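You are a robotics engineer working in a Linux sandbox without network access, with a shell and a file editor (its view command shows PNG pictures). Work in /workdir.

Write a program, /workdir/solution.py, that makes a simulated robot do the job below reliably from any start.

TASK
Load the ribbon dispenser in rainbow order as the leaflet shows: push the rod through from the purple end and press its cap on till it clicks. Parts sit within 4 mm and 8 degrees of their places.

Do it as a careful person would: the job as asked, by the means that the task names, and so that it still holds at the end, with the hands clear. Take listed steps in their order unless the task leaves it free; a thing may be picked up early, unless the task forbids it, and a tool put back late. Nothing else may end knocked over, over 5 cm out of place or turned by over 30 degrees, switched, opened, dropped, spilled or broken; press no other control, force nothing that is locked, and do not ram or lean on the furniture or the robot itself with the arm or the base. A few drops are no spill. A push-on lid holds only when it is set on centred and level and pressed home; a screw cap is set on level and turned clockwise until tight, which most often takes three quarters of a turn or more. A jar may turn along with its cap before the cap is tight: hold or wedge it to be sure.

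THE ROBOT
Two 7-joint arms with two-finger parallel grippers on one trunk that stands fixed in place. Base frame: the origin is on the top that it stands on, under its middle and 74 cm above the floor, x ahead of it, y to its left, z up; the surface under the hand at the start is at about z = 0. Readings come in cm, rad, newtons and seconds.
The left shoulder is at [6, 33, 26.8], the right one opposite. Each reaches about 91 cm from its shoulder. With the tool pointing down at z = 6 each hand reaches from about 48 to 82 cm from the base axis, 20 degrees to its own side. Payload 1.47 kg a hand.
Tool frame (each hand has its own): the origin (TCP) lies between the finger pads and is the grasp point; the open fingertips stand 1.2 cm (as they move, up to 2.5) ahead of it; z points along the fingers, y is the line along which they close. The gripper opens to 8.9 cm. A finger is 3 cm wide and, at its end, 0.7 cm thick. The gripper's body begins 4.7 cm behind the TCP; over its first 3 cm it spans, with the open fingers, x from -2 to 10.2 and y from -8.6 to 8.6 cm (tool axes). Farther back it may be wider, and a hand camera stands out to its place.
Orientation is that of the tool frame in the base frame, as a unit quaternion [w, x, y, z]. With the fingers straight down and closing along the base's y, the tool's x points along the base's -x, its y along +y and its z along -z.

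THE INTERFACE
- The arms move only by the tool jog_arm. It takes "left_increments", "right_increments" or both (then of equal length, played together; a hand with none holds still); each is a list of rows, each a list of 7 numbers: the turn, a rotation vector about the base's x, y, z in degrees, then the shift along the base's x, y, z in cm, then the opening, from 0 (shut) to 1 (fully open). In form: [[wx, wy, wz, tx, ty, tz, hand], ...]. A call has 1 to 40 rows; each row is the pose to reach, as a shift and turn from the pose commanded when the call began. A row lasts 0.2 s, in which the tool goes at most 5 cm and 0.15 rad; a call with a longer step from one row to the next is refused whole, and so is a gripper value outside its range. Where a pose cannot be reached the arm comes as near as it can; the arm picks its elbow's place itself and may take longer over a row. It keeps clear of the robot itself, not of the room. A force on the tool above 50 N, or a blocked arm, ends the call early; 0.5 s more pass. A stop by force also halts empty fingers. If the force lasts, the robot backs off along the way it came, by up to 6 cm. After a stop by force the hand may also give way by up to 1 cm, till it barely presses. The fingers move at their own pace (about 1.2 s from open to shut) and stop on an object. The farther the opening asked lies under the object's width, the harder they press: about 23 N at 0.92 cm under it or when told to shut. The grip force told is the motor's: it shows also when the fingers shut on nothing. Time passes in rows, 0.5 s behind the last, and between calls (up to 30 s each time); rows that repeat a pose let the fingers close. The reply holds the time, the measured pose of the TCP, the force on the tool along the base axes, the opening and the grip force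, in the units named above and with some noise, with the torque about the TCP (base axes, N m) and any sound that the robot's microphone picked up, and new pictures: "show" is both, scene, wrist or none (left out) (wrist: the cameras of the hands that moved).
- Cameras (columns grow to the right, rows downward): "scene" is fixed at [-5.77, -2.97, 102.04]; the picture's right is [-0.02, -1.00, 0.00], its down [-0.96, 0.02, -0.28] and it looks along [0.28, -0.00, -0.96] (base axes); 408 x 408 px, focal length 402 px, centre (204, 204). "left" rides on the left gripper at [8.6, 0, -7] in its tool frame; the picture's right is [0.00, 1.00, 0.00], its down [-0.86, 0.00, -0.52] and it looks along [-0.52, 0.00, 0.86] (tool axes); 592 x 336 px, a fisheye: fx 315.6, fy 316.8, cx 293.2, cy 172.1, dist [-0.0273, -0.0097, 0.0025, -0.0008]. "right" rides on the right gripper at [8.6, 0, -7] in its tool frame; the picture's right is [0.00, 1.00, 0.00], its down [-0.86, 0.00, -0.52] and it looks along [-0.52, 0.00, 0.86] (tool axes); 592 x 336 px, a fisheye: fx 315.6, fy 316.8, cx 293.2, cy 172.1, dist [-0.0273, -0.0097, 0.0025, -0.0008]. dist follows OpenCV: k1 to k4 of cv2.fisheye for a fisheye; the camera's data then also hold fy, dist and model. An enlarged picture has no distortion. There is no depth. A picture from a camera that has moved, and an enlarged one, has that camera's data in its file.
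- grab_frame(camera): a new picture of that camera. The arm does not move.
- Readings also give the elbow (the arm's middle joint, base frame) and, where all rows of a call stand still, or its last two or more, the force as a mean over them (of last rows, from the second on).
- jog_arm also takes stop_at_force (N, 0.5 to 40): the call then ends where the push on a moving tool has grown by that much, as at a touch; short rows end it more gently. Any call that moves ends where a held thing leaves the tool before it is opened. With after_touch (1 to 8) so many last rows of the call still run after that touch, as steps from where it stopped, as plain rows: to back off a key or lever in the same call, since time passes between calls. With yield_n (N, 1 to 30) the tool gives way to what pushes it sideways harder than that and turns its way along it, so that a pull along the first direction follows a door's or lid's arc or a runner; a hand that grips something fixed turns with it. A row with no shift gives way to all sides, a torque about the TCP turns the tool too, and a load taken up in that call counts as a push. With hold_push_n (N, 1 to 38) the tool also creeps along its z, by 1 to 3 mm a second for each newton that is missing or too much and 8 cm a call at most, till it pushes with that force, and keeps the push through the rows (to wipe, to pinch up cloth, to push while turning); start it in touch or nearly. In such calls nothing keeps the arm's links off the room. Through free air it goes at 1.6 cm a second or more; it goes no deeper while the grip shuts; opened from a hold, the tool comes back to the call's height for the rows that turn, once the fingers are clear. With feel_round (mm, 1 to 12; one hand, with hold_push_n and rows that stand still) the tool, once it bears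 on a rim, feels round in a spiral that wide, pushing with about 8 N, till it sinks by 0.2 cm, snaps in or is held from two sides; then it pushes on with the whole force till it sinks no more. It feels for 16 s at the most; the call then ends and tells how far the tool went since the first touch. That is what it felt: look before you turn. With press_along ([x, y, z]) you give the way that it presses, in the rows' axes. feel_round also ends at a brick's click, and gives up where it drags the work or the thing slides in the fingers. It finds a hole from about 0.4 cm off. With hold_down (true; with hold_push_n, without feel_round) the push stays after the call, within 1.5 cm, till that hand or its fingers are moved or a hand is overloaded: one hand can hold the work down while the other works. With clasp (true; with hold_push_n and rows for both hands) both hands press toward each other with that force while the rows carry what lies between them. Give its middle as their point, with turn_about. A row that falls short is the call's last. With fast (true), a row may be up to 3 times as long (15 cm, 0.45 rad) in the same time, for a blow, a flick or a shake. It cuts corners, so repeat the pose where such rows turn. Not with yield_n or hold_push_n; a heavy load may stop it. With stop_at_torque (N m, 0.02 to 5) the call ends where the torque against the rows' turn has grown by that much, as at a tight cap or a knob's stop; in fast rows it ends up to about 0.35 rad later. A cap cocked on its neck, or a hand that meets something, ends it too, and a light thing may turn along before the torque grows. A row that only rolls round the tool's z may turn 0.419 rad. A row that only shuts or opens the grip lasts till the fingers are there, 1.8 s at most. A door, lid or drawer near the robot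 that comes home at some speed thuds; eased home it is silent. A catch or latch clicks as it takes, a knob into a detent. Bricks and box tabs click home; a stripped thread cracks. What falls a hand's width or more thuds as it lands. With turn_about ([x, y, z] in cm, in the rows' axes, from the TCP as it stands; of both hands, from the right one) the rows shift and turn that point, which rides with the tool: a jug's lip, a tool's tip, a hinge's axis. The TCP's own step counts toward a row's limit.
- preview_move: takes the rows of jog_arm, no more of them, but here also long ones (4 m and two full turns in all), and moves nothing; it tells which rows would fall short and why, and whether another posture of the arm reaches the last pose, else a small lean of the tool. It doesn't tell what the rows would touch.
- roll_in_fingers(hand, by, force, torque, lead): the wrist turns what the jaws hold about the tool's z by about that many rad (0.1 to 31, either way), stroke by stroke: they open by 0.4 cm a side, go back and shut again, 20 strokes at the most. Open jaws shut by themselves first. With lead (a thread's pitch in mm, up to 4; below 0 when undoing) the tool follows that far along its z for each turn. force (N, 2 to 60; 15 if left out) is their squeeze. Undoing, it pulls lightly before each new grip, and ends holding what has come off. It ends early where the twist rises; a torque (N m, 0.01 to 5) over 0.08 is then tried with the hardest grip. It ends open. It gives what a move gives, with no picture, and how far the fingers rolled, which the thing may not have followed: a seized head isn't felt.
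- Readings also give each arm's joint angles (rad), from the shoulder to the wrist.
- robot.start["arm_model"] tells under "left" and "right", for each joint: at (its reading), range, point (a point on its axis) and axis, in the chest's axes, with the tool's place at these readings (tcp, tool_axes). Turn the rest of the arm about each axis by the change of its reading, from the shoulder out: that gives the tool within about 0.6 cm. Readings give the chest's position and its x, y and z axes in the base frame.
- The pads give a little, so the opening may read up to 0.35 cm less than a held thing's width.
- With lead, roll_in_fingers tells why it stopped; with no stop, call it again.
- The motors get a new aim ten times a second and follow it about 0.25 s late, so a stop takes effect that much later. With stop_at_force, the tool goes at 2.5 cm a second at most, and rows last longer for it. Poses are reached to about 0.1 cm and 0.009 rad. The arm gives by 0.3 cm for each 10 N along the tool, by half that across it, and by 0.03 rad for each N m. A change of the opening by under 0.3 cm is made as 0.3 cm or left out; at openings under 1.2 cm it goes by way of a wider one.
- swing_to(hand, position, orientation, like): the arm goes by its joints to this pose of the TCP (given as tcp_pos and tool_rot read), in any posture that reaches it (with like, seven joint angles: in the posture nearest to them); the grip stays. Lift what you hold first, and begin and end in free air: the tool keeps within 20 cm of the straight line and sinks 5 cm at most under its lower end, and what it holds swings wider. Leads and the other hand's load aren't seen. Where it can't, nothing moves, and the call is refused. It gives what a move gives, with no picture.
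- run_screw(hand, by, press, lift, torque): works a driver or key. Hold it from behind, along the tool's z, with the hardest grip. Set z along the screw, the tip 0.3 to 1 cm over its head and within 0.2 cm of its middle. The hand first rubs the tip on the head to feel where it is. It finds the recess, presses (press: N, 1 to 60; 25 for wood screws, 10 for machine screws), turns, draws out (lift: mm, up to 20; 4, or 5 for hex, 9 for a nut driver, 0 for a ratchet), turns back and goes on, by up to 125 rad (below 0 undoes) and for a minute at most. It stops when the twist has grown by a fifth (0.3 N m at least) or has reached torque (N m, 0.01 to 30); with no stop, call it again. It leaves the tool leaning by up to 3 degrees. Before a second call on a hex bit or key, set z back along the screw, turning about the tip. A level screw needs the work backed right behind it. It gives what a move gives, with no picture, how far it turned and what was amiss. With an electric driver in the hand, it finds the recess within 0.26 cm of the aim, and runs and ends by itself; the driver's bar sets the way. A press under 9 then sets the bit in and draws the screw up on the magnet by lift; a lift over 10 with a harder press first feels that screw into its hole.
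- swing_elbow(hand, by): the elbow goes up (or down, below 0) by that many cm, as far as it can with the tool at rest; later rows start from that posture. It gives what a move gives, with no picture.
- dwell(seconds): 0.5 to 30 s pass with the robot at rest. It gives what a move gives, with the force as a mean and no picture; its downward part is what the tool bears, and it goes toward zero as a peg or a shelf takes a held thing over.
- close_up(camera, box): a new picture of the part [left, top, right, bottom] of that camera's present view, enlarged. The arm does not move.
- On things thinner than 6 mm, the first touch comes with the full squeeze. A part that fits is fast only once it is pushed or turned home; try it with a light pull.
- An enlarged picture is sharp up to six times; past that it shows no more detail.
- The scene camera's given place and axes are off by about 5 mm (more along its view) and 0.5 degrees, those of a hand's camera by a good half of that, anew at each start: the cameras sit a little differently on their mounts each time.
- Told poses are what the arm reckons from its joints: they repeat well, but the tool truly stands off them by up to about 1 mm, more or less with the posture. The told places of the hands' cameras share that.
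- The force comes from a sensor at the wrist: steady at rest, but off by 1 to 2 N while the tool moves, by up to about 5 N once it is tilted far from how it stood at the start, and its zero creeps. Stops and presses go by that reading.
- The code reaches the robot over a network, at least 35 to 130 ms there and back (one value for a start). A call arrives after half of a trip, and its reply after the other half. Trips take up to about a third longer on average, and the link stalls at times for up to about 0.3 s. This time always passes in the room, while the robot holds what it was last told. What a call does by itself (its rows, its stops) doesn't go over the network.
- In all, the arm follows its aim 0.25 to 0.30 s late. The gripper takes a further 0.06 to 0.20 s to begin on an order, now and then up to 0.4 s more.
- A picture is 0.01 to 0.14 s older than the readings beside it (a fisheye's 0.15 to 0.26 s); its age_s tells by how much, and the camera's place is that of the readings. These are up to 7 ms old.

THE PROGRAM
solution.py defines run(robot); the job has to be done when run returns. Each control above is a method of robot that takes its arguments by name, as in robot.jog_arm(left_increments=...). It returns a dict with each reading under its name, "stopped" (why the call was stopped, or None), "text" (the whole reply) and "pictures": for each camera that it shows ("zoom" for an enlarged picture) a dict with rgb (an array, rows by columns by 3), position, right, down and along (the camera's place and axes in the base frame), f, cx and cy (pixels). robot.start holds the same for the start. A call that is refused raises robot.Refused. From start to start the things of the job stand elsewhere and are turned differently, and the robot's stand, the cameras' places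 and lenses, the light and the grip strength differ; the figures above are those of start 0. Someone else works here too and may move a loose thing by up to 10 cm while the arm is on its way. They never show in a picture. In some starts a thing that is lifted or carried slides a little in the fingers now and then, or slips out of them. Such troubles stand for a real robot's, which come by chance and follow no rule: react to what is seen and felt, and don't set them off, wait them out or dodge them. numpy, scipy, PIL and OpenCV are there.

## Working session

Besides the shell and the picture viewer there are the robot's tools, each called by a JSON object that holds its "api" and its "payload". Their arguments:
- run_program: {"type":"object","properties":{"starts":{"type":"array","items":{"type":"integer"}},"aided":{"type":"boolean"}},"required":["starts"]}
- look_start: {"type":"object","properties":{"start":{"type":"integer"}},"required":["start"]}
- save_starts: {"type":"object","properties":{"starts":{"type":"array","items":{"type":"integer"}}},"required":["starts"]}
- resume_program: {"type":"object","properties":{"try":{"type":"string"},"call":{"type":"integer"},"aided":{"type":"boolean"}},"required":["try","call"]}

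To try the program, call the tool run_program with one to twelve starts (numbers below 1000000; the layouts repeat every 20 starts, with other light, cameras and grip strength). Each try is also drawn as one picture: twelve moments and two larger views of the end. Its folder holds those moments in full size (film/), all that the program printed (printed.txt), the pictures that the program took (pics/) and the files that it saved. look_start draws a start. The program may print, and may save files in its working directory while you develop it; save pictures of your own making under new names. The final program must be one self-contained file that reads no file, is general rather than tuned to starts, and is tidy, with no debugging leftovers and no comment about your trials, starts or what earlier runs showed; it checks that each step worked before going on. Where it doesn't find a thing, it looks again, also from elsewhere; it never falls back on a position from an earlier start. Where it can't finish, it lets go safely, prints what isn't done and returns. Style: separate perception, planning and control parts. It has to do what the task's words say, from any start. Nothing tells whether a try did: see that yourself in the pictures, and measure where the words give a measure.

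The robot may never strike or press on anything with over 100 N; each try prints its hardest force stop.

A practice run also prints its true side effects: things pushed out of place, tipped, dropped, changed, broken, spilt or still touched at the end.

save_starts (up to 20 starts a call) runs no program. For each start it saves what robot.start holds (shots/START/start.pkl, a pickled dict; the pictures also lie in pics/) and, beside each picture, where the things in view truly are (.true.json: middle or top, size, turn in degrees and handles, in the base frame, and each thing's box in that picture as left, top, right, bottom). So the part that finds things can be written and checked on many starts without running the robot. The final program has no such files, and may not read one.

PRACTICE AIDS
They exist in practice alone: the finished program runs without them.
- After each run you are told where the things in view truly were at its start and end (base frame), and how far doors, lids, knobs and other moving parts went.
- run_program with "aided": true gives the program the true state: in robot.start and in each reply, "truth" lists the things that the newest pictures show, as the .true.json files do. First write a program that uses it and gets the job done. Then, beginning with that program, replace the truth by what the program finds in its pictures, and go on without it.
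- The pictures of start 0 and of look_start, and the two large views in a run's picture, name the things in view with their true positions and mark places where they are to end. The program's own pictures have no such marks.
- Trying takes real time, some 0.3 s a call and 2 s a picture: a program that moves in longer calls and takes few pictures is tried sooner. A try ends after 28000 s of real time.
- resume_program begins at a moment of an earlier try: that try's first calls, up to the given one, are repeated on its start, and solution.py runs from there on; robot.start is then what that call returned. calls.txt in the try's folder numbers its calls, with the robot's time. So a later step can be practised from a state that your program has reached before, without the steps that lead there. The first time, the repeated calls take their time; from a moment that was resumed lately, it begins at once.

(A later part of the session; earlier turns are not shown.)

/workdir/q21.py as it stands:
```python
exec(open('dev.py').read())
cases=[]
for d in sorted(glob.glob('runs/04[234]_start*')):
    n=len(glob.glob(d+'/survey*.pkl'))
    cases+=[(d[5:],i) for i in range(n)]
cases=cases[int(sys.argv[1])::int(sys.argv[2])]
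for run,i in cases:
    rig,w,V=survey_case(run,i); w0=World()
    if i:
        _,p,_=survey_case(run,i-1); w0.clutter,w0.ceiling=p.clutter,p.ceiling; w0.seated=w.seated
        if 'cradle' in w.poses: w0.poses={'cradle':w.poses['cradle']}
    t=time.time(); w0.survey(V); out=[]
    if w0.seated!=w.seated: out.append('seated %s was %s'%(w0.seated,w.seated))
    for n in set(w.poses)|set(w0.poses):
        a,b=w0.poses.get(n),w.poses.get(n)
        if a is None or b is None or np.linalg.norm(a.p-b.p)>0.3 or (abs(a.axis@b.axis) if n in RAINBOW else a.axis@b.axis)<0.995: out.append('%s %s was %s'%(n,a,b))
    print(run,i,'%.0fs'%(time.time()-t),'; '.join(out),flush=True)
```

```bash
cd /workdir && (OMP_NUM_THREADS=1 nohup python3 q21.py 0 2 > v/a.txt 2>&1 &) ; (OMP_NUM_THREADS=1 nohup python3 q21.py 1 2 > v/b.txt 2>&1 &) ; sed -n 1,520p solution.py
```

```text
"""Loads the ribbon dispenser: five spools in rainbow order, the rod from the purple end, and the cap till it clicks.

Perception fits models of the parts to the pictures of the hands' cameras and maps whatever else stands on the table.
Planning picks hands, grips, a work place for the cradle and free routes. Control carries the steps out and checks
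each one; after a trouble it surveys the table anew and takes the job up where it stands.
"""
import collections
import contextlib
import functools
import itertools

import cv2
import numpy as np
from scipy import ndimage
from scipy.spatial import ConvexHull
from scipy.spatial.transform import Rotation


# ---------------------------------------------------------------- geometry

X, Y, Z = np.eye(3)
CROSS = np.cross(np.eye(3)[:, None], np.eye(3))  # the cross product as a tensor


def unit(v):
    return v / np.linalg.norm(v, axis=-1, keepdims=True)


def turn(vector):
    """The rotation matrix of a rotation vector in rad."""
    return cv2.Rodrigues(np.array(vector, float))[0]


def turn_vector(rotation):
    return Rotation.from_matrix(rotation).as_rotvec()


def wrap(angle):
    return (angle + np.pi) % (2 * np.pi) - np.pi


class Pose:
    """A place p (cm) and a rotation R, whose columns are the axes."""

    def __init__(self, p=(0, 0, 0), R=np.eye(3)):
        self.p, self.R = np.array(p, float), np.array(R, float)

    @staticmethod
    def level(p, yaw):
        return Pose(p, turn(Z * yaw))

    def __mul__(self, other):
        return Pose(self(other.p), self.R @ other.R)

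    def __call__(self, points):
        return np.asarray(points, float) @ self.R.T + self.p

    def __repr__(self):
        return "[%.2f %.2f %.2f] heading %.1f slope %.1f" % (
            *self.p, np.degrees(self.yaw), np.degrees(np.arcsin(np.clip(self.axis[2], -1, 1))))

    @property
    def inverse(self):
        return Pose(-self.R.T @ self.p, self.R.T)

    @property
    def axis(self):
        return self.R[:, 0]

    @property
    def yaw(self):
        return np.arctan2(self.R[1, 0], self.R[0, 0])

    @property
    def on_end(self):
        return abs(self.axis[2]) > 0.9

    @property
    def upright(self):
        """Rolled about its x so that its z points up as far as it can."""
        return self if self.on_end else self * Pose(R=turn(X * np.arctan2(-self.R[2, 1], self.R[2, 2])))

    def shifted(self, by):
        return Pose(self.p + by, self.R)

    def nudged(self, change):
        """Shifted by change[:3] and turned by change[3:], both in its own axes."""
        return self * Pose(change[:3], turn(change[3:]))

    def apart(self, other):
        """The distance (cm) and the angle (rad) to another pose."""
        return np.linalg.norm(self.p - other.p), np.linalg.norm(turn_vector(self.R.T @ other.R))


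class Solid:
    """A convex body of one colour, with the edges that a picture can show."""

    def __init__(self, corners, colour=None, traced=True):
        self.corners, self.colour, self.traced = np.array(corners, float), colour, traced
        hull = ConvexHull(self.corners)
        self.planes, face = np.unique(hull.equations.round(5) + 0.0, axis=0, return_inverse=True)
        face = face.ravel()
        edges = [(*np.delete(triangle, k), face[i], face[j])
                 for i, triangle in enumerate(hull.simplices) for k, j in enumerate(hull.neighbors[i])
                 if i < j and hull.equations[i, :3] @ hull.equations[j, :3] < 0.9999]
        self.edges = np.array(edges)


def box(x, y, z, colour=None, traced=True):
    return Solid([(a, b, c) for a in x for b in y for c in z], colour, traced)


def lathe(profile, sides, colour=None, traced=True):
    """A prism about the x axis, flat on top; the profile lists (x, distance of the flats)."""
    angles = (np.arange(sides) + 0.5) * 2 * np.pi / sides
    corner = 1 / np.cos(np.pi / sides) if sides < 12 else 1
    return Solid([(x, r * corner * np.sin(a), r * corner * np.cos(a)) for x, r in profile for a in angles],
                 colour, traced)


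class Shape:
    """A group of solids, which may shift against each other by play, with sample points along their edges."""

    def __init__(self, solids, spacing=0.3, play=0.03):
        self.solids, self.play = solids, play
        self.corners = np.concatenate([s.corners for s in solids])
        self.middle = (self.corners.min(axis=0) + self.corners.max(axis=0)) / 2
        self.radius = np.linalg.norm(self.corners - self.middle, axis=1).max()
        samples = []
        for solid in (s for s in solids if s.traced):
            for a, b, one, other in solid.edges:
                start, line = solid.corners[a], solid.corners[b] - solid.corners[a]
                count = max(1, round(np.linalg.norm(line) / spacing))
                samples += [(start + line * (k + 0.5) / count, unit(line),
                             solid.planes[one, :3], solid.planes[other, :3]) for k in range(count)]
        self.points, self.tangents, self.normal_a, self.normal_b = np.reshape(samples, (-1, 4, 3)).swapaxes(0, 1)
        self.sharp = np.sum(self.normal_a * self.normal_b, axis=1) < 0.85


def cast(bodies, origin, rays):
    """Distance and colour of what each unit ray meets first among bodies, a list of (shape, pose)."""
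    depth, colour = np.full(len(rays), np.inf), np.full(len(rays), "", object)
    for shape, pose in bodies:
        start, local = pose.inverse(origin), rays @ pose.R
        if np.linalg.norm(np.cross(local, shape.middle - start), axis=1).min(initial=np.inf) > shape.radius:
            continue
        for solid in shape.solids:
            slope = local @ solid.planes[:, :3].T
            slope[slope == 0] = 1e-12
            reach = -(solid.planes[:, :3] @ start + solid.planes[:, 3]) / slope
            enter = np.where(slope < 0, reach, -np.inf).max(axis=1)
            leave = np.where(slope > 0, reach, np.inf).min(axis=1)
            hit = (enter > 0) & (enter < leave) & (enter < depth)
            depth[hit], colour[hit] = enter[hit], solid.colour or "plain"
    return depth, colour


# ---------------------------------------------------------------- the things and the robot, in cm
# Every part has its x along the rod's line: the cradle's toward its purple wall, the rod's from the
# middle of its knob toward its tip, and the cap's toward its hole.

RAINBOW = ("red", "orange", "yellow", "green", "blue")  # from the white wall to the purple one
SLOT_PITCH, AXLE_HEIGHT = 2.6, 4.2
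WALL_INSIDE, WALL_OUTSIDE, WALL_WIDTH, TROUGH_WIDTH = 6.35, 7.25, 6.3, 6.0
SPOOL_RADIUS, SPOOL_HALF = 2.7, 1.05
KNOB_RADIUS, KNOB_HALF, SHAFT_RADIUS, ROD_REACH = 1.205, 1.3, 0.405, 17.15
FULL_GAP, FINGER_HALF = 8.9, 1.65
# The robot's own post with its bracket and the bases of its arms, as round columns: x, y, radius, height.
FIXTURES = ((-0.7, 0, 2.8, 40), (0, 0, 5, 10), (5.5, 0.9, 2.2, 10.3), (5.5, -0.9, 2.2, 10.3),
            (6, 33, 8.2, 40), (6, -33, 8.2, 40))
HAND_CAMERA = Pose([8.6, 0, -7], np.column_stack([Y, unit(np.array([-0.8564, 0, -0.5164])),
                                                  unit(np.array([-0.5164, 0, 0.8564]))]))


def disc(x, radius, height=0.0, colour=None):
    """A circle drawn on a face that looks along x, away from the part's middle."""
    return Solid(lathe([(x - 0.005, radius), (x + 0.005, radius)], 20).corners + Z * height, colour)


def cradle_shape():
    solids = [box((-7.5, 7.5), (-3.6, 3.6), (0, 1.25), traced=False)]
    for side, colour in ((1, "purple"), (-1, None)):
        solids.append(box((side * WALL_INSIDE, side * WALL_OUTSIDE), (-WALL_WIDTH / 2, WALL_WIDTH / 2), (1.25, 5.8), colour))
        solids.append(Solid([(x, side * y, z) for x in (-WALL_OUTSIDE - 0.01, WALL_OUTSIDE + 0.01)
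                             for y, z in ((3.0, 1.25), (3.0, 2.7), (2.5, 2.7), (0.5, 1.27))]))
        solids += [disc(x, 0.72 if x == max(side * WALL_INSIDE, side * WALL_OUTSIDE) else 0.46, AXLE_HEIGHT, colour)
                   for x in (side * WALL_INSIDE, side * WALL_OUTSIDE)]
    for k in (-1.5, -0.5, 0.5, 1.5):
        solids.append(Solid([(k * SLOT_PITCH + side * x, y, z) for side in (1, -1) for y in (-2.2, 2.2)
                             for x, z in ((0.155, 1.3), (0.155, 3.17), (0.055, 3.6))]))
    return Shape(solids)


def spool_shape(colour):
    solids = [lathe([(-0.93, 2.55), (0.93, 2.55)], 36, colour)]
    solids += [lathe([(side * 0.93, SPOOL_RADIUS), (side * SPOOL_HALF, SPOOL_RADIUS)], 36) for side in (1, -1)]
    for side in (1, -1):
        solids += [disc(side * SPOOL_HALF, 2.11, colour=colour), disc(side * (SPOOL_HALF + 0.01), 1.31),
                   disc(side * (SPOOL_HALF + 0.02), 0.8)]
    return Shape(solids)


KNOB = lathe([(-KNOB_HALF, 1.02), (-1.1, KNOB_RADIUS), (1.21, KNOB_RADIUS), (KNOB_HALF, 1.12)], 8, "purple")
SHAFT = lathe([(KNOB_HALF, SHAFT_RADIUS), (ROD_REACH - 0.35, SHAFT_RADIUS), (ROD_REACH, 0.17)], 24)
SHAPES = {"cradle": cradle_shape(), **{colour: spool_shape(colour) for colour in RAINBOW},
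          "rod": Shape([KNOB, SHAFT], 0.2), "cap": Shape([KNOB, disc(KNOB_HALF, 0.64, colour="purple")], 0.15)}
# The ways in which a part can lie: the height of its origin, and how far its x dips.
LIES = {"cradle": [(0, 0)], "rod": [(2.0, 0), (1.25, 0.05)], "cap": [(KNOB_RADIUS, 0), (KNOB_HALF, -np.pi / 2)],
        **{colour: [(AXLE_HEIGHT, 0), (SPOOL_RADIUS, 0), (SPOOL_HALF, -np.pi / 2)] for colour in RAINBOW}}
# The dips to look for where a part leans on something.
LEANS = {"cradle": (-0.15, 0, 0.15), "rod": (-0.3, -0.2, -0.1, 0, 0.1, 0.2, 0.3),
         **dict.fromkeys(("cap", *RAINBOW), (0, -0.3, -0.6, -0.9, -1.2, -1.45))}

# How far rod and cap travel from where they first catch to where they belong.
TRAVEL = {"rod": ROD_REACH - KNOB_HALF, "cap": ROD_REACH - KNOB_HALF - 2 * WALL_OUTSIDE}
END_FOR_END = Pose.level([0, 0, 0], np.pi)


def home(name):
    """Where a part belongs, in the cradle's frame."""
    if name in RAINBOW:
        return Pose([(RAINBOW.index(name) - 2) * SLOT_PITCH, 0, AXLE_HEIGHT])
    side = 1 if name == "rod" else -1
    return Pose.level([side * (WALL_OUTSIDE + KNOB_HALF), 0, AXLE_HEIGHT], np.pi * (name == "rod"))


@functools.cache
def loaded_cradle(seated):
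    """The cradle with these parts in it."""
    parts = [Solid(home(name)(solid.corners), solid.colour) for name in seated for solid in SHAPES[name].solids[:3]]
    return Shape(SHAPES["cradle"].solids + parts, play=0.1) if parts else SHAPES["cradle"]


def fingertip(gap):
    """How far the fingertips stand ahead of the TCP; they swing on links."""
    return float(np.interp(gap, (0, 0.8, 2.4, 3.5, 5.3, 6.5, 7.7, 8.9), (2.43, 2.5, 2.53, 2.47, 2.24, 2, 1.66, 1.2)))


@functools.cache
def hand_shape(gap):
    """The gripper with its camera and wrist, in the tool's frame."""
    tip, inner = fingertip(gap), gap / 2
    knuckle, behind = np.interp(gap, (0, 2.4, 5.3, 8.9), (5.6, 6.5, 7.6, 8.8)), np.interp(gap, (2.4, 8.9), (4.2, 6.4))
    boxes = [((-2.2, 2.2), (-5.4, 5.4), (-4.2, -7.5)), ((-5.6, 4), (-5.4, 5.4), (-7.5, -13)),
             ((7, 11.2), (-2.2, 2.2), (-6.4, -12)), ((-4.5, 4.5), (-4.5, 4.5), (-13, -30))]
    solids = [box(*sides, "hand") for sides in boxes]
    for side in (1, -1):
        link = [(inner + 0.6, tip - 2), (inner + 1.5, tip - 2), (inner - 0.3, tip - 5), (knuckle, -behind),
                (knuckle, -behind - 2), (0, -7)]
        solids += [box((-FINGER_HALF, FINGER_HALF), (side * (inner - 0.05), side * (inner + 0.7)), (tip, tip - 4.1), "hand"),
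                   Solid([(x, side * y, z) for x in (-1.5, 1.5) for y, z in link], "hand")]
    return Shape(solids, 1.0)


def finger_outline():
    """The ends of the open fingers, exactly as their own camera sees them."""
    solids = []
    for side in (1, -1):
        for width, tip, inner, outer in ((1.41, 1.09, 4.44, 4.64), (1.65, 1.05, 4.64, 5.12)):
            solids.append(Solid([(sign * x, side * y, z) for sign in (1, -1) for y in (inner, outer)
                                 for x, z in ((width - 0.17, tip), (width, tip - 0.17), (width, -2))], "black"))
        solids.append(box((-1.7, 1.7), (side * 4.8, side * 6), (-0.5, -4), "hand", False))
    return Shape(solids, 0.08, 0)


# ---------------------------------------------------------------- perception: pictures and edge fitting

# Middle of the hue (degrees), its half width, and the least saturation.
PAINTS = {"red": (0, 13, 0.45), "orange": (23.5, 6.5, 0.62), "yellow": (49, 8, 0.55), "green": (125, 35, 0.28),
          "blue": (219, 20, 0.36), "purple": (308, 34, 0.24), "wood": (34, 7, 0.36)}


class View:
    """One picture with its camera. Pixel centres lie at whole numbers."""

    def __init__(self, picture, mount, hands=()):
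        self.rgb, self.hands = picture["rgb"].astype(np.float32) * mount.balance, list(hands)
        axes = np.column_stack([picture["right"], picture["down"], picture["along"]])
        self.told = Pose(picture["position"], Rotation.from_matrix(axes).as_matrix())
        self.mount = mount
        self.focal = np.array([picture["f"], picture.get("fy", picture["f"])], float)
        self.centre = np.array([picture["cx"], picture["cy"]], float) - 0.5
        self.bend = picture["dist"] if picture.get("model") == "fisheye" else None
        self.size = np.array(self.rgb.shape[1::-1])
        self.smooth = cv2.GaussianBlur(self.rgb, (0, 0), 0.7)
        self.hsv = cv2.cvtColor(self.smooth / 255, cv2.COLOR_RGB2HSV)
        self.paints = {}

    @property
    def pose(self):
        return self.told.nudged(self.mount.error)

    def bent(self, angle):
        return angle * np.polyval([*self.bend[::-1], 1], angle ** 2)

    def project(self, points, pose=None):
        local = (pose or self.pose).inverse(points)
        if self.bend is None:
            return self.centre + self.focal * local[..., :2] / np.maximum(local[..., 2:], 1e-3)
        side = np.linalg.norm(local[..., :2], axis=-1, keepdims=True) + 1e-9
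        angle = np.minimum(np.arctan2(side, local[..., 2:]), 1.45)
        return self.centre + self.focal * local[..., :2] / side * self.bent(angle)

    def rays(self, pixels):
        flat = (np.asarray(pixels, float) - self.centre) / self.focal
        if self.bend is not None:
            bent = np.linalg.norm(flat, axis=-1, keepdims=True) + 1e-9
            angles = np.linspace(0, 1.45, 200)
            flat = flat / bent * np.tan(np.interp(bent, self.bent(angles), angles))
        return unit(np.concatenate([flat, np.ones_like(flat[..., :1])], axis=-1)) @ self.pose.R.T

    def on_level(self, pixels, height):
        eye, rays = self.pose.p, self.rays(pixels)
        return eye + rays * (height - eye[2]) / np.minimum(rays[..., 2:], -1e-3)

    def holds(self, pixels, margin=0):
        return np.all((pixels >= margin) & (pixels <= self.size - 1 - margin), axis=-1)

    def clear(self):
        """1 where no hand is in the way, else 0."""
        coarse = np.stack(np.meshgrid(*(np.arange(0, n, 4) + 1.5 for n in self.size)), axis=-1)
        free = np.isinf(cast(self.hands, self.pose.p, self.rays(coarse.reshape(-1, 2)))[0]).reshape(coarse.shape[:2])
        free = cv2.erode(free.astype(np.float32), np.ones((3, 3)))
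        return cv2.resize(free, tuple(self.size), interpolation=cv2.INTER_NEAREST)

    def shows(self, pixels):
        return self.holds(pixels) * sample(self.clear, pixels)

    def pixels_per_cm(self, point):
        return self.focal[0] / np.linalg.norm(point - self.pose.p)

    def paint(self, colour):
        """How surely each pixel has this colour, from 0 to 1."""
        if colour == "black":
            return np.clip(3 - 5 * self.hsv[..., 2] / np.median(self.hsv[..., 2]), 0, 1)
        if colour not in self.paints:
            middle, width, least = PAINTS[colour]
            hue, saturation, value = np.moveaxis(self.hsv, 2, 0)
            off = np.abs((hue - middle + 180) % 360 - 180)
            self.paints[colour] = (np.clip((width - off) / (0.4 * width) + 0.5, 0, 1)
                                   * np.clip((saturation - least) / 0.12 + 0.5, 0, 1)
                                   * np.clip(value / 0.03 - 1, 0, 1)).astype(np.float32)
        return self.paints[colour]


class Mount:
    """How a camera sits off its told place: a shift (cm) and a turn (rad) in its own axes."""

    def __init__(self, shift, angle):
        self.error, self.balance = np.zeros(6), np.ones(3, np.float32)
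        self.spread = np.array([shift] * 3 + [angle] * 3)


def sample(image, pixels):
    flat = pixels.reshape(-1, pixels.shape[-2], 2).astype(np.float32)
    values = cv2.remap(image, flat, None, cv2.INTER_LINEAR, borderMode=cv2.BORDER_REPLICATE)
    return values.reshape(pixels.shape[:-1] + image.shape[2:])


class Edges:
    """The edge points of a shape that one view should show, and where the picture has them."""

    def __init__(self, view, shape, pose, others, reach, painted_only):
        self.view, eye = view, view.pose.p
        self.tolerance = max(1.5, shape.play * view.pixels_per_cm(pose(shape.middle)))
        to_eye = pose.inverse(eye) - shape.points
        faces_a, faces_b = (np.sum(n * to_eye, axis=1) > 0 for n in (shape.normal_a, shape.normal_b))
        pixels = view.project(pose(shape.points))
        index = np.flatnonzero(((faces_a != faces_b) | (shape.sharp & faces_a)) & view.holds(pixels, 3))
        bodies, lines = [(shape, pose), *others, *view.hands], pose(shape.points[index]) - eye
        index = index[cast(bodies, eye, unit(lines))[0] > np.linalg.norm(lines, axis=1) - 0.05]
        pixels = pixels[index]
        along = unit(view.project(pose(shape.points[index] + 0.01 * shape.tangents[index])) - pixels + 1e-9)
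        across = along[:, ::-1] * [1, -1]
        before, behind = (cast(bodies, eye, view.rays(pixels + side * across))[1] for side in (-1.5, 1.5))
        own = {s.colour for s in shape.solids if s.colour not in (None, "hand")}
        painted = (before != behind) & np.array([a in own or b in own for a, b in zip(before, behind)], bool)
        keep = (painted | (not painted_only)) & (before != "hand") & (behind != "hand")
        self.index, self.points, self.painted = index[keep], shape.points[index[keep]], painted[keep]
        self.across, self.found, self.weight = across[keep], pixels[keep], np.zeros(keep.sum())
        self.expected, self.merit = self.found, np.zeros((keep.sum(), 1))
        if keep.any():
            self.search(along[keep], before[keep], behind[keep], own, int(np.ceil(reach)))

    def search(self, along, before, behind, own, reach):
        steps = np.arange(-reach - 3, reach + 4)
        line = self.found[:, None] + steps[:, None] * self.across[:, None]
        rgb = np.mean([sample(self.view.smooth, line + k * along[:, None]) for k in (-1.5, 0, 1.5)], axis=0)
        rise = np.linalg.norm(rgb[:, 2:] - rgb[:, :-2], axis=2)
        merit = np.where(self.painted[:, None], 0, rise[:, 2:-2] / (rise[:, 2:-2] + 12))
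        for colour in own:
            sign = self.painted * ((behind == colour).astype(float) - (before == colour))
            paint = sample(self.view.paint(colour), line)
            step = sign[:, None] * (paint[:, 6:] + paint[:, 5:-1] - paint[:, 1:-5] - paint[:, :-6]) / 2
            merit += np.clip(step - 0.15, 0, 1) * rise[:, 2:-2] / (rise[:, 2:-2] + 6)
        merit *= (rise[:, 2:-2] >= rise[:, 1:-3]) & (rise[:, 2:-2] >= rise[:, 3:-1]) & (rise[:, 2:-2] > 3)
        best = np.argmax(merit * np.exp(-0.7 * (steps[3:-3] / reach) ** 2), axis=1)
        rows = np.arange(len(best))
        low, peak, high = (rise[rows, best + k] for k in (1, 2, 3))
        offset = steps[3:-3][best] + np.clip(0.5 * (high - low) / np.maximum(2 * peak - low - high, 1e-6), -1, 1)
        self.found = self.found + offset[:, None] * self.across
        self.merit = np.minimum(2 * merit, 1)
        self.weight = self.merit[rows, best]

    def votes(self, pose, shifts, blur):
        """For each small shift of the shape, how many of its edges come to lie on edges of the picture."""
        slope = [np.sum((self.view.project(pose(self.points + 0.01 * axis)) - self.expected) * self.across, axis=1) / 0.01
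                 for axis in np.eye(3)]
        steps = np.arange(self.merit.shape[1])
        near = np.max(self.merit[:, None] * np.exp(-((steps[:, None] - steps) / blur) ** 2), axis=2)
        index = np.clip(np.round(shifts @ slope + steps.mean()), 0, steps[-1]).astype(int)
        return near[np.arange(len(near)), index].sum(axis=1)

    def misfit(self, pose, camera=None):
        """In pixels, across each edge."""
        return np.sum((self.view.project(pose(self.points), camera) - self.found) * self.across, axis=1)

    def support(self, pose):
        """The share of the edges found where they should be, or nan if the view shows too few."""
        good = self.weight * np.exp(-(self.misfit(pose) / self.tolerance) ** 2)
        if self.painted.sum() < 10:
            return good.mean() if len(good) > 80 else np.nan
        return np.sqrt(good.mean() * good[self.painted].mean())


def solve(misfit, weight, change, freedom, scale):
    """Improves the change of a pose so that misfit(change) gets small, outliers aside."""
    for _ in range(3):
        residual = misfit(change)
        trust = weight / (1 + (residual / scale) ** 2) ** 2 / np.maximum(scale, 1.5) ** 2
        slope = np.array([(misfit(change + 1e-4 * step) - residual) / 1e-4 for step in np.eye(6)])
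        stiffness = np.asarray(freedom) ** -2.0
        change = change - np.linalg.solve((slope * trust) @ slope.T + np.diag(stiffness),
                                          (slope * trust) @ residual + stiffness * change)
    return change


def vote(shape, pose, views, freedom, slack, others):
    """The pose shifted, by up to slack, to where most of the shape's edges meet edges of the views."""
    limits = np.minimum(slack, 1.5 * freedom[:3])
    shifts = np.array(list(itertools.product(*(np.linspace(-limit, limit, 2 * int(limit / 0.08) + 1) for limit in limits))))
    votes = 0
    for view in views:
        zoom = view.pixels_per_cm(pose(shape.middle))
        votes += Edges(view, shape, pose, others, 1.2 * slack * zoom, False).votes(pose, shifts, max(1.5, 0.1 * zoom))
    return pose * Pose(shifts[np.argmax(votes)])


def fit(shape, pose, views, freedom, slack, others=()):
    """Moves a shape, which may be off by slack (cm), onto its edges in the views. freedom is the spread of its
    shifts and turns. Returns the pose and, for each view, the share of its edges that the picture bears out."""
    change, zooms = np.zeros(6), np.array([view.pixels_per_cm(pose(shape.middle)) for view in views])
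    while True:
        reaches = np.maximum(slack * zooms, 2)
        edges = [Edges(view, shape, pose.nudged(change), others, reach, slack > 0.45)
                 for view, reach in zip(views, reaches)]
        scale = np.concatenate([np.full(len(e.weight), max(0.7, reach / 3)) for e, reach in zip(edges, reaches)])
        change = solve(lambda x: np.concatenate([e.misfit(pose.nudged(x)) for e in edges]),
                       np.concatenate([e.weight for e in edges]), change, freedom, scale)
        if reaches.max() <= 2.5 or slack < 1.5 * shape.play:
            return pose.nudged(change), np.array([e.support(pose.nudged(change)) for e in edges])
        slack *= 0.55


def calibrate(view, tool):
    """Finds how a hand's camera sits on its mount from the open fingers in its picture."""
    shape, mount = finger_outline(), view.mount
    for reach in (16, 12, 8, 5, 3, 2):
        edges = Edges(view, shape, tool, (), reach, True)
        mount.error = solve(lambda x: edges.misfit(tool, view.told.nudged(x)), edges.weight, mount.error,
                            mount.spread, max(0.7, reach / 3))
    return edges.support(tool)


# ---------------------------------------------------------------- perception: finding the parts

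CELL = 0.5
GRID = np.stack(np.meshgrid(np.arange(-8, 66, CELL), np.arange(-52, 52, CELL), [0], indexing="ij"), axis=-1)[:, :, 0]
LEAST_MERIT, SURE_MERIT = 0.3, 0.42
COMPASS = np.arange(0, 360, 15).reshape(2, -1)  # headings in degrees, in two halves
# How freely a fit may shift and turn a part: in the table's axes, or in the tool's.
ON_TABLE = ((1, 1, 0.08), (0.003, 0.003, 0.2))
LOOSE = ((0.5, 0.5, 0.3), (0.02, 0.02, 0.2))
LEANING = ((0.5, 0.5, 0.5), (0.15, 0.15, 0.2))
IN_HAND = ((0.5, 0.1, 0.4), (0.005, 0.15, 0.03))


def freedom_of(spreads, pose):
    """The same in the part's own axes."""
    return np.sqrt(np.square(spreads) @ np.square(pose.R)).ravel()


def leans(name, pose):
    if name == "cradle":
        return pose.R[2, 2] < 0.9993 or pose.p[2] > 0.6
    return min(abs(abs(np.arcsin(np.clip(pose.axis[2], -1, 1))) - abs(dip)) for _, dip in LIES[name]) > 0.07


def usual_freedom(name, pose):
    return freedom_of(LEANING if leans(name, pose) else ON_TABLE if name == "cradle" else LOOSE, pose)


def colour_of(name):
    return name if name in RAINBOW else "purple"


@functools.cache
def painted_part(name):
    """The solid that gives a part its colour."""
    return Shape([next(s for s in SHAPES[name].solids if s.colour == colour_of(name))])


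def bodies(poses, but=None):
    return [(SHAPES[name], pose) for name, pose in poses.items() if name != but]


def cells(points):
    return (points - GRID[0, 0]) / CELL
```

```bash
cd /workdir && sed -n 520,960p solution.py
```

```text
def footprint(corners):
    outline = cv2.convexHull(cells(corners)[:, 1::-1].round().astype(np.int32))
    return cv2.fillConvexPoly(np.zeros(GRID.shape[:2], np.uint8), outline, 1) > 0


def around(name, pose):
    """The distance of each cell of the grid from a part's footprint."""
    return ndimage.distance_transform_edt(~footprint(pose(SHAPES[name].corners))) * CELL


def silhouette(view, bodies, colour=None):
    """1 on and close around the pixels that these bodies cover, or their solids of one colour; else 0."""
    mask = np.zeros(view.rgb.shape[:2], np.float32)
    for shape, pose in bodies:
        for solid in (solid for solid in shape.solids if colour in (None, solid.colour)):
            cv2.fillConvexPoly(mask, cv2.convexHull(view.project(pose(solid.corners)).round().astype(np.int32)), 1)
    return cv2.dilate(mask, np.ones((9, 9)))


def bare_pixels(view):
    """The smooth stretches of the picture that have the tint of the largest one, which is table."""
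    soft = np.log(cv2.GaussianBlur(view.rgb, (0, 0), 1.2) + 12)
    tint = cv2.GaussianBlur(soft - soft.mean(axis=2, keepdims=True), (0, 0), 1.2)
    rough = np.hypot(*np.gradient(soft.mean(axis=2))) + 2 * np.linalg.norm(np.gradient(tint, axis=(0, 1)), axis=(0, 3))
    labels, count = ndimage.label(ndimage.binary_opening(rough < 0.025, np.ones((4, 4))) & (view.clear > 0))
    sizes = np.bincount(labels.ravel())
    tints = np.column_stack([np.bincount(labels.ravel(), tint[..., k].ravel()) for k in range(3)]) / sizes[:, None]
    table = tints[1 + sizes[1:].argmax()]
    alike = (np.linalg.norm(tints - table, axis=1) < 0.02) & (sizes > 300) & (np.arange(count + 1) > 0)
    bare = alike[labels] & (np.linalg.norm(tint - table, axis=2) < 0.06)
    return cv2.dilate(bare.astype(np.float32), np.ones((5, 5)))


def bare_table(views):
    """The cells of the grid that some view shows as bare table."""
    places = [view.project(GRID) for view in views]
    return np.any([view.holds(at) & (sample(bare_pixels(view), at) > 0.5) for view, at in zip(views, places)], axis=0)


def rising(taken):
    """A likely bound on the height of unknown things: they rise steeply from their outline, and the large ones
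    lean away from the robot and have sheer sides."""
    large = ndimage.maximum_filter(ndimage.minimum_filter(taken, 21), 31) & taken
    depth = np.array(list(itertools.accumulate(large, lambda run, row: (run + 1.0) * row)))
    depth = np.maximum(large * ndimage.maximum_filter1d(depth, 9, axis=1), ndimage.distance_transform_edt(taken))
    return np.clip(1.8 * CELL * depth, 2.4, 27.5)


def clutter(views, bare, known, ceiling):
    """The height of whatever else stands on the table, as far as no ceiling is known for it. What lies only close
    beside a known part is its shadow."""
    seen, covered = False, False
    for view in views:
        pixels = view.project(GRID)
        shown, hidden = view.shows(pixels) > 0.5, sample(silhouette(view, bodies(known)), pixels) > 0.5
        seen, covered = seen | (shown & ~hidden), covered | (shown & hidden)
    near = np.any([np.linalg.norm(GRID - [x, y, 0], axis=-1) < radius + 2.5 for x, y, radius, _ in FIXTURES], axis=0)
    taken = ndimage.binary_opening(~bare & (seen | ~covered) & ~near & (GRID[..., 0] > 6), np.ones((3, 3)))
    shade = np.any([around(name, pose) < 3 for name, pose in known.items()], axis=0)
    taken = ndimage.binary_dilation(taken & ~shade, np.ones((3, 3)), 6, mask=taken)
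    return taken * np.where(np.isinf(ceiling), rising(taken & np.isinf(ceiling)), ceiling)


def spots(views, colour, heights, region, others):
    """The points at these heights over a region on whose colour the views agree, the surest first. The other parts
    may hide such a point, and their own colour does not count."""
    points = np.array([GRID + Z * height for height in heights])
    painted, seen = 0, 0.3
    for view in views:
        paint, pixels = view.paint(colour) * (1 - silhouette(view, others, colour)), view.project(points)
        painted = painted + view.shows(pixels) * sample(paint, pixels)
        seen = seen + view.shows(pixels) * sample(np.maximum(paint, 1 - silhouette(view, others)), pixels)
    blur, least = (2.6, 0.12) if colour in RAINBOW else (1, 0.3)  # a spool's face shows its colour as a ring
    shares = ndimage.gaussian_filter(painted / seen, (0, blur, blur))
    peaks = (shares == ndimage.maximum_filter(shares, 7)) & (shares > least) & region
    return points[peaks][np.argsort(-shares[peaks])]


def likeness(name, shape, pose, views, others, shifts=np.zeros((1, 3))):
    """For each shift of the part, how well its colour as the model has it covers that in the views: 0 to 1."""
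    part, common, joint = painted_part(name), 0, 30
    lattice = np.mgrid[-1:1:21j, -1:1:21j].reshape(2, -1).T
    for view in views:
        middle = view.project(pose(part.middle))
        pixels = middle + lattice * 1.2 * part.radius * view.pixels_per_cm(pose(part.middle))
        pixels = pixels[view.shows(pixels) > 0.5]
        depth, colour = cast([(shape, pose)], view.pose.p, view.rays(pixels))
        nearest, its_colour = cast(others, view.pose.p, view.rays(pixels))
        telling = np.where(np.isinf(depth), its_colour != colour_of(name), depth < nearest)
        if telling.any():
            meant = colour[telling] == colour_of(name)
            moved = pixels[telling] + (view.project(pose(part.middle) + shifts) - middle)[:, None]
            paint = sample(view.paint(colour_of(name)), moved)
            common, joint = common + paint @ meant, joint + meant.sum() + paint @ ~meant
    return common / joint + np.zeros(len(shifts))


def rough_poses(name, shape, views, others, place, dip, headings, shifts):
    """For each row of headings, the likeliest pose of a part whose paint lies about a place, with its likeness."""
    tipped = Pose(R=turn(Y * dip)) * Pose(-painted_part(name).middle)
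    for row in np.radians(headings):
        poses = [Pose.level(place, yaw) * tipped for yaw in row]
        scores = np.array([likeness(name, shape, pose, views, others, shifts) for pose in poses])
        which, shift = np.unravel_index(scores.argmax(), scores.shape)
        yield scores.max(), poses[which].shifted(shifts[shift])


def lying_guesses(name, shape, views, others, region):
    """Rough poses of a part for each way in which it can lie."""
    part, shifts = painted_part(name), np.mgrid[-1.2:1.2:7j, -1.2:1.2:7j, 0:1].reshape(3, -1).T
    for height, dip in LIES[name]:
        lie = Pose(Z * height, turn(Y * dip))
        headings = COMPASS if name == "cradle" else [[0]] if lie.on_end else COMPASS[:1]
        top = lie(part.corners)[:, 2].max() - 0.2
        for x, y, _ in spots(views, colour_of(name), [top], region, others)[:3 * len(headings)]:
            yield from rough_poses(name, shape, views, others, [x, y, lie(part.middle)[2]], dip, headings, shifts)


def leaning_guesses(name, shape, views, others, region):
    """Rough poses of a part that leans on something, at any height."""
    shifts = np.mgrid[-1:1:7j, -1:1:7j, -2:0.4:7j].reshape(3, -1).T
    for place in spots(views, colour_of(name), np.arange(1.5, 10), region, others)[:2 if name in RAINBOW else 5]:
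        for dip in LEANS[name]:
            yield from rough_poses(name, shape, views, others, place, dip, COMPASS, shifts)


def tilted(name, pose):
    """Other guesses for a spool, whose band looks much the same if it leans a little about its top."""
    return [pose * Pose(2 * Z, turn(Y * tilt)) * Pose(-2 * Z) for tilt in (0.12, -0.12, 0.25, -0.25) if name in RAINBOW]


def wood_shares(views, pose, turns):
    """The share of wood that shows along the rod's shaft for each of these turns about its knob."""
    yaws, reach = pose.yaw + np.array(turns), np.linspace(2, ROD_REACH - 0.5, 20)[:, None]
    points = pose.p + np.column_stack([np.cos(yaws), np.sin(yaws), np.full(len(yaws), pose.axis[2])])[:, None] * reach
    wood, seen = 0, 2
    for view in views:
        pixels = view.project(points)
        shown = view.shows(pixels)
        wood, seen = wood + np.sum(shown * sample(view.paint("wood"), pixels), axis=1), seen + shown.sum(axis=1)
    return wood / seen


def along_wood(views, pose):
    """The rod turned about its knob to each heading at which much wood shows along its shaft."""
    turns = np.radians(np.arange(0, 360, 1.5))
    shares = ndimage.gaussian_filter1d(wood_shares(views, pose, turns), 1, mode="wrap")
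    peaks = (shares == ndimage.maximum_filter1d(shares, 31, mode="wrap")) & (shares > 0.45)
    return [Pose(pose.p, turn(Z * angle) @ pose.R) for angle in turns[peaks]]


def end_contrast(view, cap):
    """Which end of the cap faces the view (1, -1, or 0 for neither), and how even that face looks, from 0 to 1."""
    ring = np.array([[0, r * np.sin(a), r * np.cos(a)] for r in (0.15, 0.35, 0.55, 0.75) for a in np.arange(12) * np.pi / 6])
    for end in (1, -1):
        face = X * end * KNOB_HALF
        if end * cap.axis @ unit(view.pose.p - cap(face)) > 0.2:
            light = cv2.GaussianBlur(view.hsv[..., 2], (0, 0), 0.04 * view.pixels_per_cm(cap.p))
            dark, bright = np.percentile(sample(light, view.project(cap(face + ring))), [10, 90])
            return end, dark / (bright + 1e-3)
    return 0, 1


def cap_is_backwards(views, cap):
    """Whether the views show the hole where the cap's back should be, and the other way round."""
    faces = [end_contrast(view, cap) for view in views if view.shows(view.project([cap.p]))[0] > 0.5]
    return sum(end * (evenness - 0.72) for end, evenness in faces) > 0


def at_home(name, pose, cradle, limits=None):
    """Whether a part is in its place in the cradle, within these limits on its distance (cm) and its axis (rad)."""
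    place, (distance, angle) = cradle * home(name), limits or (0.4 if name in TRAVEL else 0.6, 0.2)
    along = pose.axis @ place.axis
    return np.linalg.norm(pose.p - place.p) < distance and (along if name == "rod" else abs(along)) > np.cos(angle)


def plausibility(name, pose, views, known):
    """Outside the cradle, wood has to show along the rod. A spool cannot reach into the cradle's body, and is more
    likely in its slot than next to it."""
    cradle = known.get("cradle")
    if name == "rod" and (cradle is None or way_to_go(name, pose, cradle) is None):
        return wood_shares(views, pose, [0])[0]
    if name not in RAINBOW or cradle is None:
        return 1
    if np.all(np.abs(cradle.inverse(pose.p)) < (WALL_OUTSIDE + 0.5, TROUGH_WIDTH / 2 + 0.5, AXLE_HEIGHT - 0.9)):
        return 0
    return 1.2 if at_home(name, pose, cradle) else 1


def best_fit(name, shape, views, known, guesses, freedom, tries, hints=()):
    """Fits a part from the likeliest guesses and hints. Returns the best merit, from 0 to about 1, and its pose."""
    others, middle, results = bodies(known, name), painted_part(name).middle, []
    taken = [pose(painted_part(other).middle) for other, pose in known.items() if colour_of(other) == colour_of(name)]
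    starts = [(score, start) for score, pose in guesses
              if all(np.linalg.norm(pose(middle) - place) > 1.8 for place in taken)
              for start in (along_wood(views, pose) if name == "rod" else [pose])]
    starts += [(likeness(name, shape, pose, views, others)[0], pose) for pose in hints]
    ranked = sorted(((score * plausibility(name, pose, views, known), pose) for score, pose in starts),
                    key=lambda pair: -pair[0])
    for score, pose in ranked[:tries * (2 if name == "rod" else 1)]:
        near = [view for view in views if view.shows(view.project(pose([middle])))[0]]
        if near and score > max(0.2, 0.6 * ranked[0][0]):
            pose, support = fit(shape, pose, near, freedom(pose), 0.9, others)
            support = np.nansum(support) / (np.isfinite(support).sum() + 0.3)
            merit = np.sqrt(support * likeness(name, shape, pose, near, others)[0])
            results.append((merit * plausibility(name, pose, views, known), pose))
    return max(results, key=lambda pair: pair[0], default=(0, None))


def find(name, shape, views, known, region, hints=()):
    """Looks for a part in a region of the table and at the poses hinted; known holds the other parts' poses.
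    Returns its pose or None."""
    scene = name, shape, views, bodies(known, name), region
    merit, pose = best_fit(name, shape, views, known, lying_guesses(*scene), functools.partial(usual_freedom, name), 4, hints)
    if merit < SURE_MERIT:
        leaning = best_fit(name, shape, views, known, leaning_guesses(*scene), functools.partial(freedom_of, LEANING), 8)
        merit, pose = leaning if leaning[0] > max(merit + 0.05, SURE_MERIT) else (merit, pose)
    if merit <= LEAST_MERIT:
        return None
    pose = pose * END_FOR_END if name == "cap" and cap_is_backwards(views, pose) else pose
    return pose if name == "cradle" else pose.upright


def in_rainbow_order(views, cradle):
    """Whether the views show each spool's colour in its slot."""
    poses = {"cradle": cradle, **{name: cradle * home(name) for name in RAINBOW}}
    return all(likeness(name, SHAPES[name], poses[name], views, bodies(poses, name))[0] > 0.3 for name in RAINBOW)


def way_to_go(name, pose, cradle):
    """How far the rod or the cap is short of its place if it has caught on the rod's line, else None."""
    local = (cradle * home(name)).inverse(pose.p)
    return -local[0] if np.hypot(*local[1:]) < 0.8 and -0.7 < -local[0] < TRAVEL[name] + 0.3 else None


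class World:
    """What is known of the table: the poses of the loose parts, what sits in the cradle, and the height of all else."""

    def __init__(self):
        self.poses, self.seated, self.clutter = {}, (), np.zeros(GRID.shape[:2])
        self.ceiling = np.full(GRID.shape[:2], np.inf)

    @property
    def missing(self):
        return [name for name in SHAPES if name not in (*self.poses, *self.seated)]

    def shape(self, name):
        return loaded_cradle(self.seated) if name == "cradle" else SHAPES[name]

    def bodies(self, but=None):
        return [(self.shape(name), pose) for name, pose in self.poses.items() if name != but]

    def seat(self, name):
        self.poses.pop(name, None)
        self.seated = tuple(other for other in SHAPES if other in (*self.seated, name))

    def unseat(self, name):
        self.seated = tuple(other for other in self.seated if other != name)
        self.poses[name] = self.poses["cradle"] * home(name)

    def caught(self, name):
        """Whether the rod or the cap hangs part of the way in."""
        return (name in TRAVEL and {name, "cradle"} <= self.poses.keys()
                and way_to_go(name, self.poses[name], self.poses["cradle"]) is not None)

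    def on_a_rest(self, name):
        return (name in (*RAINBOW, "rod") and name in self.poses and not leans(name, self.poses[name])
                and abs(self.poses[name].p[2] - LIES[name][0][0]) < 0.45)

    def survey(self, views):
        """Finds all parts anew; earlier poses only serve as hints."""
        bare, found = bare_table(views), {}
        tall = ndimage.binary_dilation(self.clutter > 8, iterations=6)  # the leaflet has pictures of the parts
        region = (ndimage.distance_transform_edt(~bare) * CELL < 5) & (GRID[..., 0] > 3) & ~tall
        for name in SHAPES:
            hints, expected = [self.poses[name]] if name in self.poses else [], {}
            if "cradle" in found:
                hints += [found["cradle"] * home(name) * Pose(-X * short) for short in np.arange(TRAVEL.get(name, 1))]
                expected = {other: found["cradle"] * home(other) for other in self.seated if other != name}
            pose = find(name, self.shape(name), views, {**expected, **found}, region, hints)
            if pose is not None:
                found[name] = pose
        self.poses, self.seated = dict(found), ()
        for name in filter(self.caught, found):
            self.poses[name] = found["cradle"] * home(name) * Pose(-X * way_to_go(name, found[name], found["cradle"]))
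        for name in found.keys() - {"cradle"} if "cradle" in found else ():
            if at_home(name, self.poses[name], found["cradle"]):
                self.seat(name)
        for name in filter(self.on_a_rest, found):
            self.ceiling[(around(name, found[name]) < 3) & np.isinf(self.ceiling)] = LIES[name][0][0] - 0.4
        unsupported = {name: pose for name, pose in found.items() if not self.on_a_rest(name)}
        self.clutter = clutter(views, bare, unsupported, self.ceiling)


# ---------------------------------------------------------------- planning: postures

ELBOW_LIMIT = 35.0  # the room may end close beside the arm: the left elbow stays about over its base
SWIVEL = 2  # the joint that swings the elbow sideways
LEAST_BEND, WRIST_LIMIT = 0.75, 2.75  # rad, of the elbow and of the last joint


def pointing_down(position, camera_bearing):
    """The tool pose with the fingers straight down and the camera standing out in this direction."""
    return Pose(position, turn(Z * camera_bearing) @ np.diag([1.0, -1, -1]))


class Kinematics:
    """The joints of one arm."""

    def __init__(self, start, hand):
        model, chest = start["arm_model"][hand], np.array(start["chest position"])
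        self.side = 1 if hand == "left" else -1
        self.at, self.limits = np.array(model["at"]), np.array(model["range"]) + [0.06, -0.06]
        self.limits[3, 0], self.limits[6] = LEAST_BEND, (-WRIST_LIMIT, WRIST_LIMIT)
        self.points, self.axes = np.array(model["point"]) + chest, unit(np.array(model["axis"]))
        self.twists = np.zeros((7, 4, 4))
        self.twists[:, :3] = np.dstack([np.einsum("abc,jb->jac", CROSS, self.axes), np.cross(self.points, self.axes)])
        self.tool = Pose(model["tcp"] + chest, Rotation.from_matrix(np.transpose(model["tool_axes"])).as_matrix())
        self.shoulder = self.points[0]
        self.parked = pointing_down([44, 34 if hand == "left" else -38, 32], self.side * np.pi / 2)
        self.parked_joints = self.posture(self.parked)

    def chain(self, joints):
        """The tool's pose, and a point and the axis of each joint."""
        angles = (joints - self.at)[:, None, None]
        turns = np.eye(4) + np.sin(angles) * self.twists + (1 - np.cos(angles)) * (self.twists @ self.twists)
        links = np.array(list(itertools.accumulate(turns, np.matmul)))
        rotations, shifts = links[:, :3, :3], links[:, :3, 3]
        points, axes = (np.einsum("jab,jb->ja", rotations, vectors) for vectors in (self.points, self.axes))
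        return Pose(shifts[-1], rotations[-1]) * self.tool, points + shifts, axes

    def reach(self, pose, joints, held=None):
        """The joints, but for one that is held, moved as little as may be till the tool has this pose; and the
        elbow's place."""
        joints, free = joints.copy(), np.arange(7) != held
        for _ in range(15):
            tool, points, axes = self.chain(joints)
            error = np.append((pose.p - tool.p) / 30, cv2.Rodrigues(pose.R @ tool.R.T)[0])
            if np.abs(error).max() < 2e-3:
                return joints, points[3]
            slope = np.hstack([np.einsum("abc,jb,jc->ja", CROSS, axes, tool.p - points) / 30, axes])[free].T
            step = slope.T @ np.linalg.solve(slope @ slope.T + 1e-4 * np.eye(6), error)
            joints[free] += step * min(1, 0.5 / np.abs(step).max())
        return None, None

    def allows(self, joints, elbow, spare):
        return (joints is not None and elbow[1] < ELBOW_LIMIT - 20 * spare
                and np.all((joints > self.limits[:, 0] + spare) & (joints < self.limits[:, 1] - spare)))

    def posture(self, pose, spare=0.0, onward=None):
        """Joint angles that reach the pose with the elbow up and off the wall and with some rad to spare, and from
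        which a straight move to the pose onward does too; or None."""
        line = pose.p - self.shoulder
        bearing = np.arctan2(line[1], line[0])
        if not 8 < np.linalg.norm(line[:2]) < 80:
            return None
        upright = np.array([-self.side * bearing, 0, 0, 2.2, 0, 1, -self.side * wrap(bearing - pose.yaw)])
        upright = self.reach(pose, upright, SWIVEL)[0]
        if upright is None or upright[3] > self.limits[3, 1] + 0.06:
            return None
        for swivel in (0, 0.25, -0.25, 0.5, -0.5, 0.75):
            joints, elbow = self.reach(pose, upright + swivel * np.eye(7)[SWIVEL], SWIVEL)
            if self.allows(joints, elbow, spare) and (onward is None or self.allows(*self.reach(onward, joints), spare)):
                return joints
        return None

    def balls(self, joints):
        """The centres and radii of balls that take in the arm and its hand."""
        tool, points, _ = self.chain(joints)
        spine = [self.shoulder - Z * 20, *points[[0, 2, 3, 4, 6]]]
        links = np.concatenate([np.linspace(a, b, 8) for a, b in zip(spine, spine[1:])])
        hand = tool([(0, 0, 0), (0, 4, -5), (0, -4, -5), (-1, 0, -10), (8, 0, -9)])
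        return np.r_[links, hand], np.r_[np.full(len(links), 5.5), 3, 4, 4, 5.5, 3.5]


def arms_apart(arm, joints, other_joints):
    """The gap between an arm and the other one in these postures."""
    (ours, radii), (theirs, other_radii) = arm.kinematics.balls(joints), arm.other.kinematics.balls(other_joints)
    return (np.linalg.norm(ours[:, None] - theirs, axis=2) - radii[:, None] - other_radii).min()


# ---------------------------------------------------------------- planning: room, grips and routes

HOVER = 12.5  # height of the TCP at which a hand and its load pass over the parts
LEAST_ROOM, ROUTE_ROOM = 0.4, 1.2  # cm around the hand, at a part and on its way
SPARE = 0.025  # rad left in each joint at the work place
MIDDLE = np.array([32.0, 0, 0])
WALLS = (GRID[..., 0] > 63) | (GRID[..., 1] > 48)  # where the surveyed table ends, the room may end too
WIDTHS = {"cradle": TROUGH_WIDTH, "rod": 2 * KNOB_RADIUS, "cap": 2 * KNOB_RADIUS,
          **dict.fromkeys(RAINBOW, 2 * SPOOL_RADIUS)}
KNOB_OVERHANG = 0.65  # fingers stand this far off the middle of a knob, so that they stay clear of the wall
Grip = collections.namedtuple("Grip", "tool width cost")  # the tool's pose in the part's frame
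Transfer = collections.namedtuple("Transfer", "arm pose grip goal")


def roof(solid, pose):
    """The height of a solid's top over the cells of the grid."""
    corners, heights = pose(solid.corners), np.zeros(GRID.shape[:2])
    inside, normals = footprint(corners), solid.planes[:, :3] @ pose.R.T
    upward = normals[:, 2] > 0.4
    tops = ((pose.p - GRID[inside]) @ normals[upward].T - solid.planes[upward, 3]) / normals[upward, 2]
    heights[inside] = tops.min(axis=1, initial=corners[:, 2].max())
    return heights


class Space:
    """The room above the table without some of the parts, as the distance from any point to the nearest thing.
    The outlines of unknown things are drawn wide; around a part being taken, some cells may be shaved off them."""

    def __init__(self, world, without=(), taking=None, shave=0):
        heights = np.where(WALLS, 30, world.clutter)
        if shave:
            heights = np.where(around(taking, world.poses[taking]) < 5, ndimage.minimum_filter(heights, 2 * shave + 1), heights)
        if world.on_a_rest(taking):  # a rest leaves its own part free to be taken
            heights = np.where(around(taking, world.poses[taking]) < 4, 0, heights)
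        for x, y, radius, height in FIXTURES:
            heights = np.maximum(heights, height * (np.linalg.norm(GRID - [x, y, 0], axis=-1) < radius))
        for name, pose in world.poses.items():
            for solid in world.shape(name).solids if name not in (*without, taking) else ():
                heights = np.maximum(heights, roof(solid, pose))
        free = heights[..., None] <= np.arange(0, 30, CELL)
        self.distance = (ndimage.distance_transform_edt(free).astype(np.float32) - 0.5) * CELL

    def room(self, points):
        """The least distance of the points, which lie along the last axis but one."""
        places = np.moveaxis(cells(points), -1, 0)
        return ndimage.map_coordinates(self.distance, places, order=1, mode="nearest").min(axis=-1)


def crowding(room):
    """The cost of having little room."""
    return np.where(room < LEAST_ROOM, np.inf, 1 / np.clip(room, LEAST_ROOM, 4))


def finite(options):
    """Of things that come with their costs, those that can be done, the cheapest first."""
    return sorted((option for option in options if np.isfinite(option[0])), key=lambda option: option[0])
```

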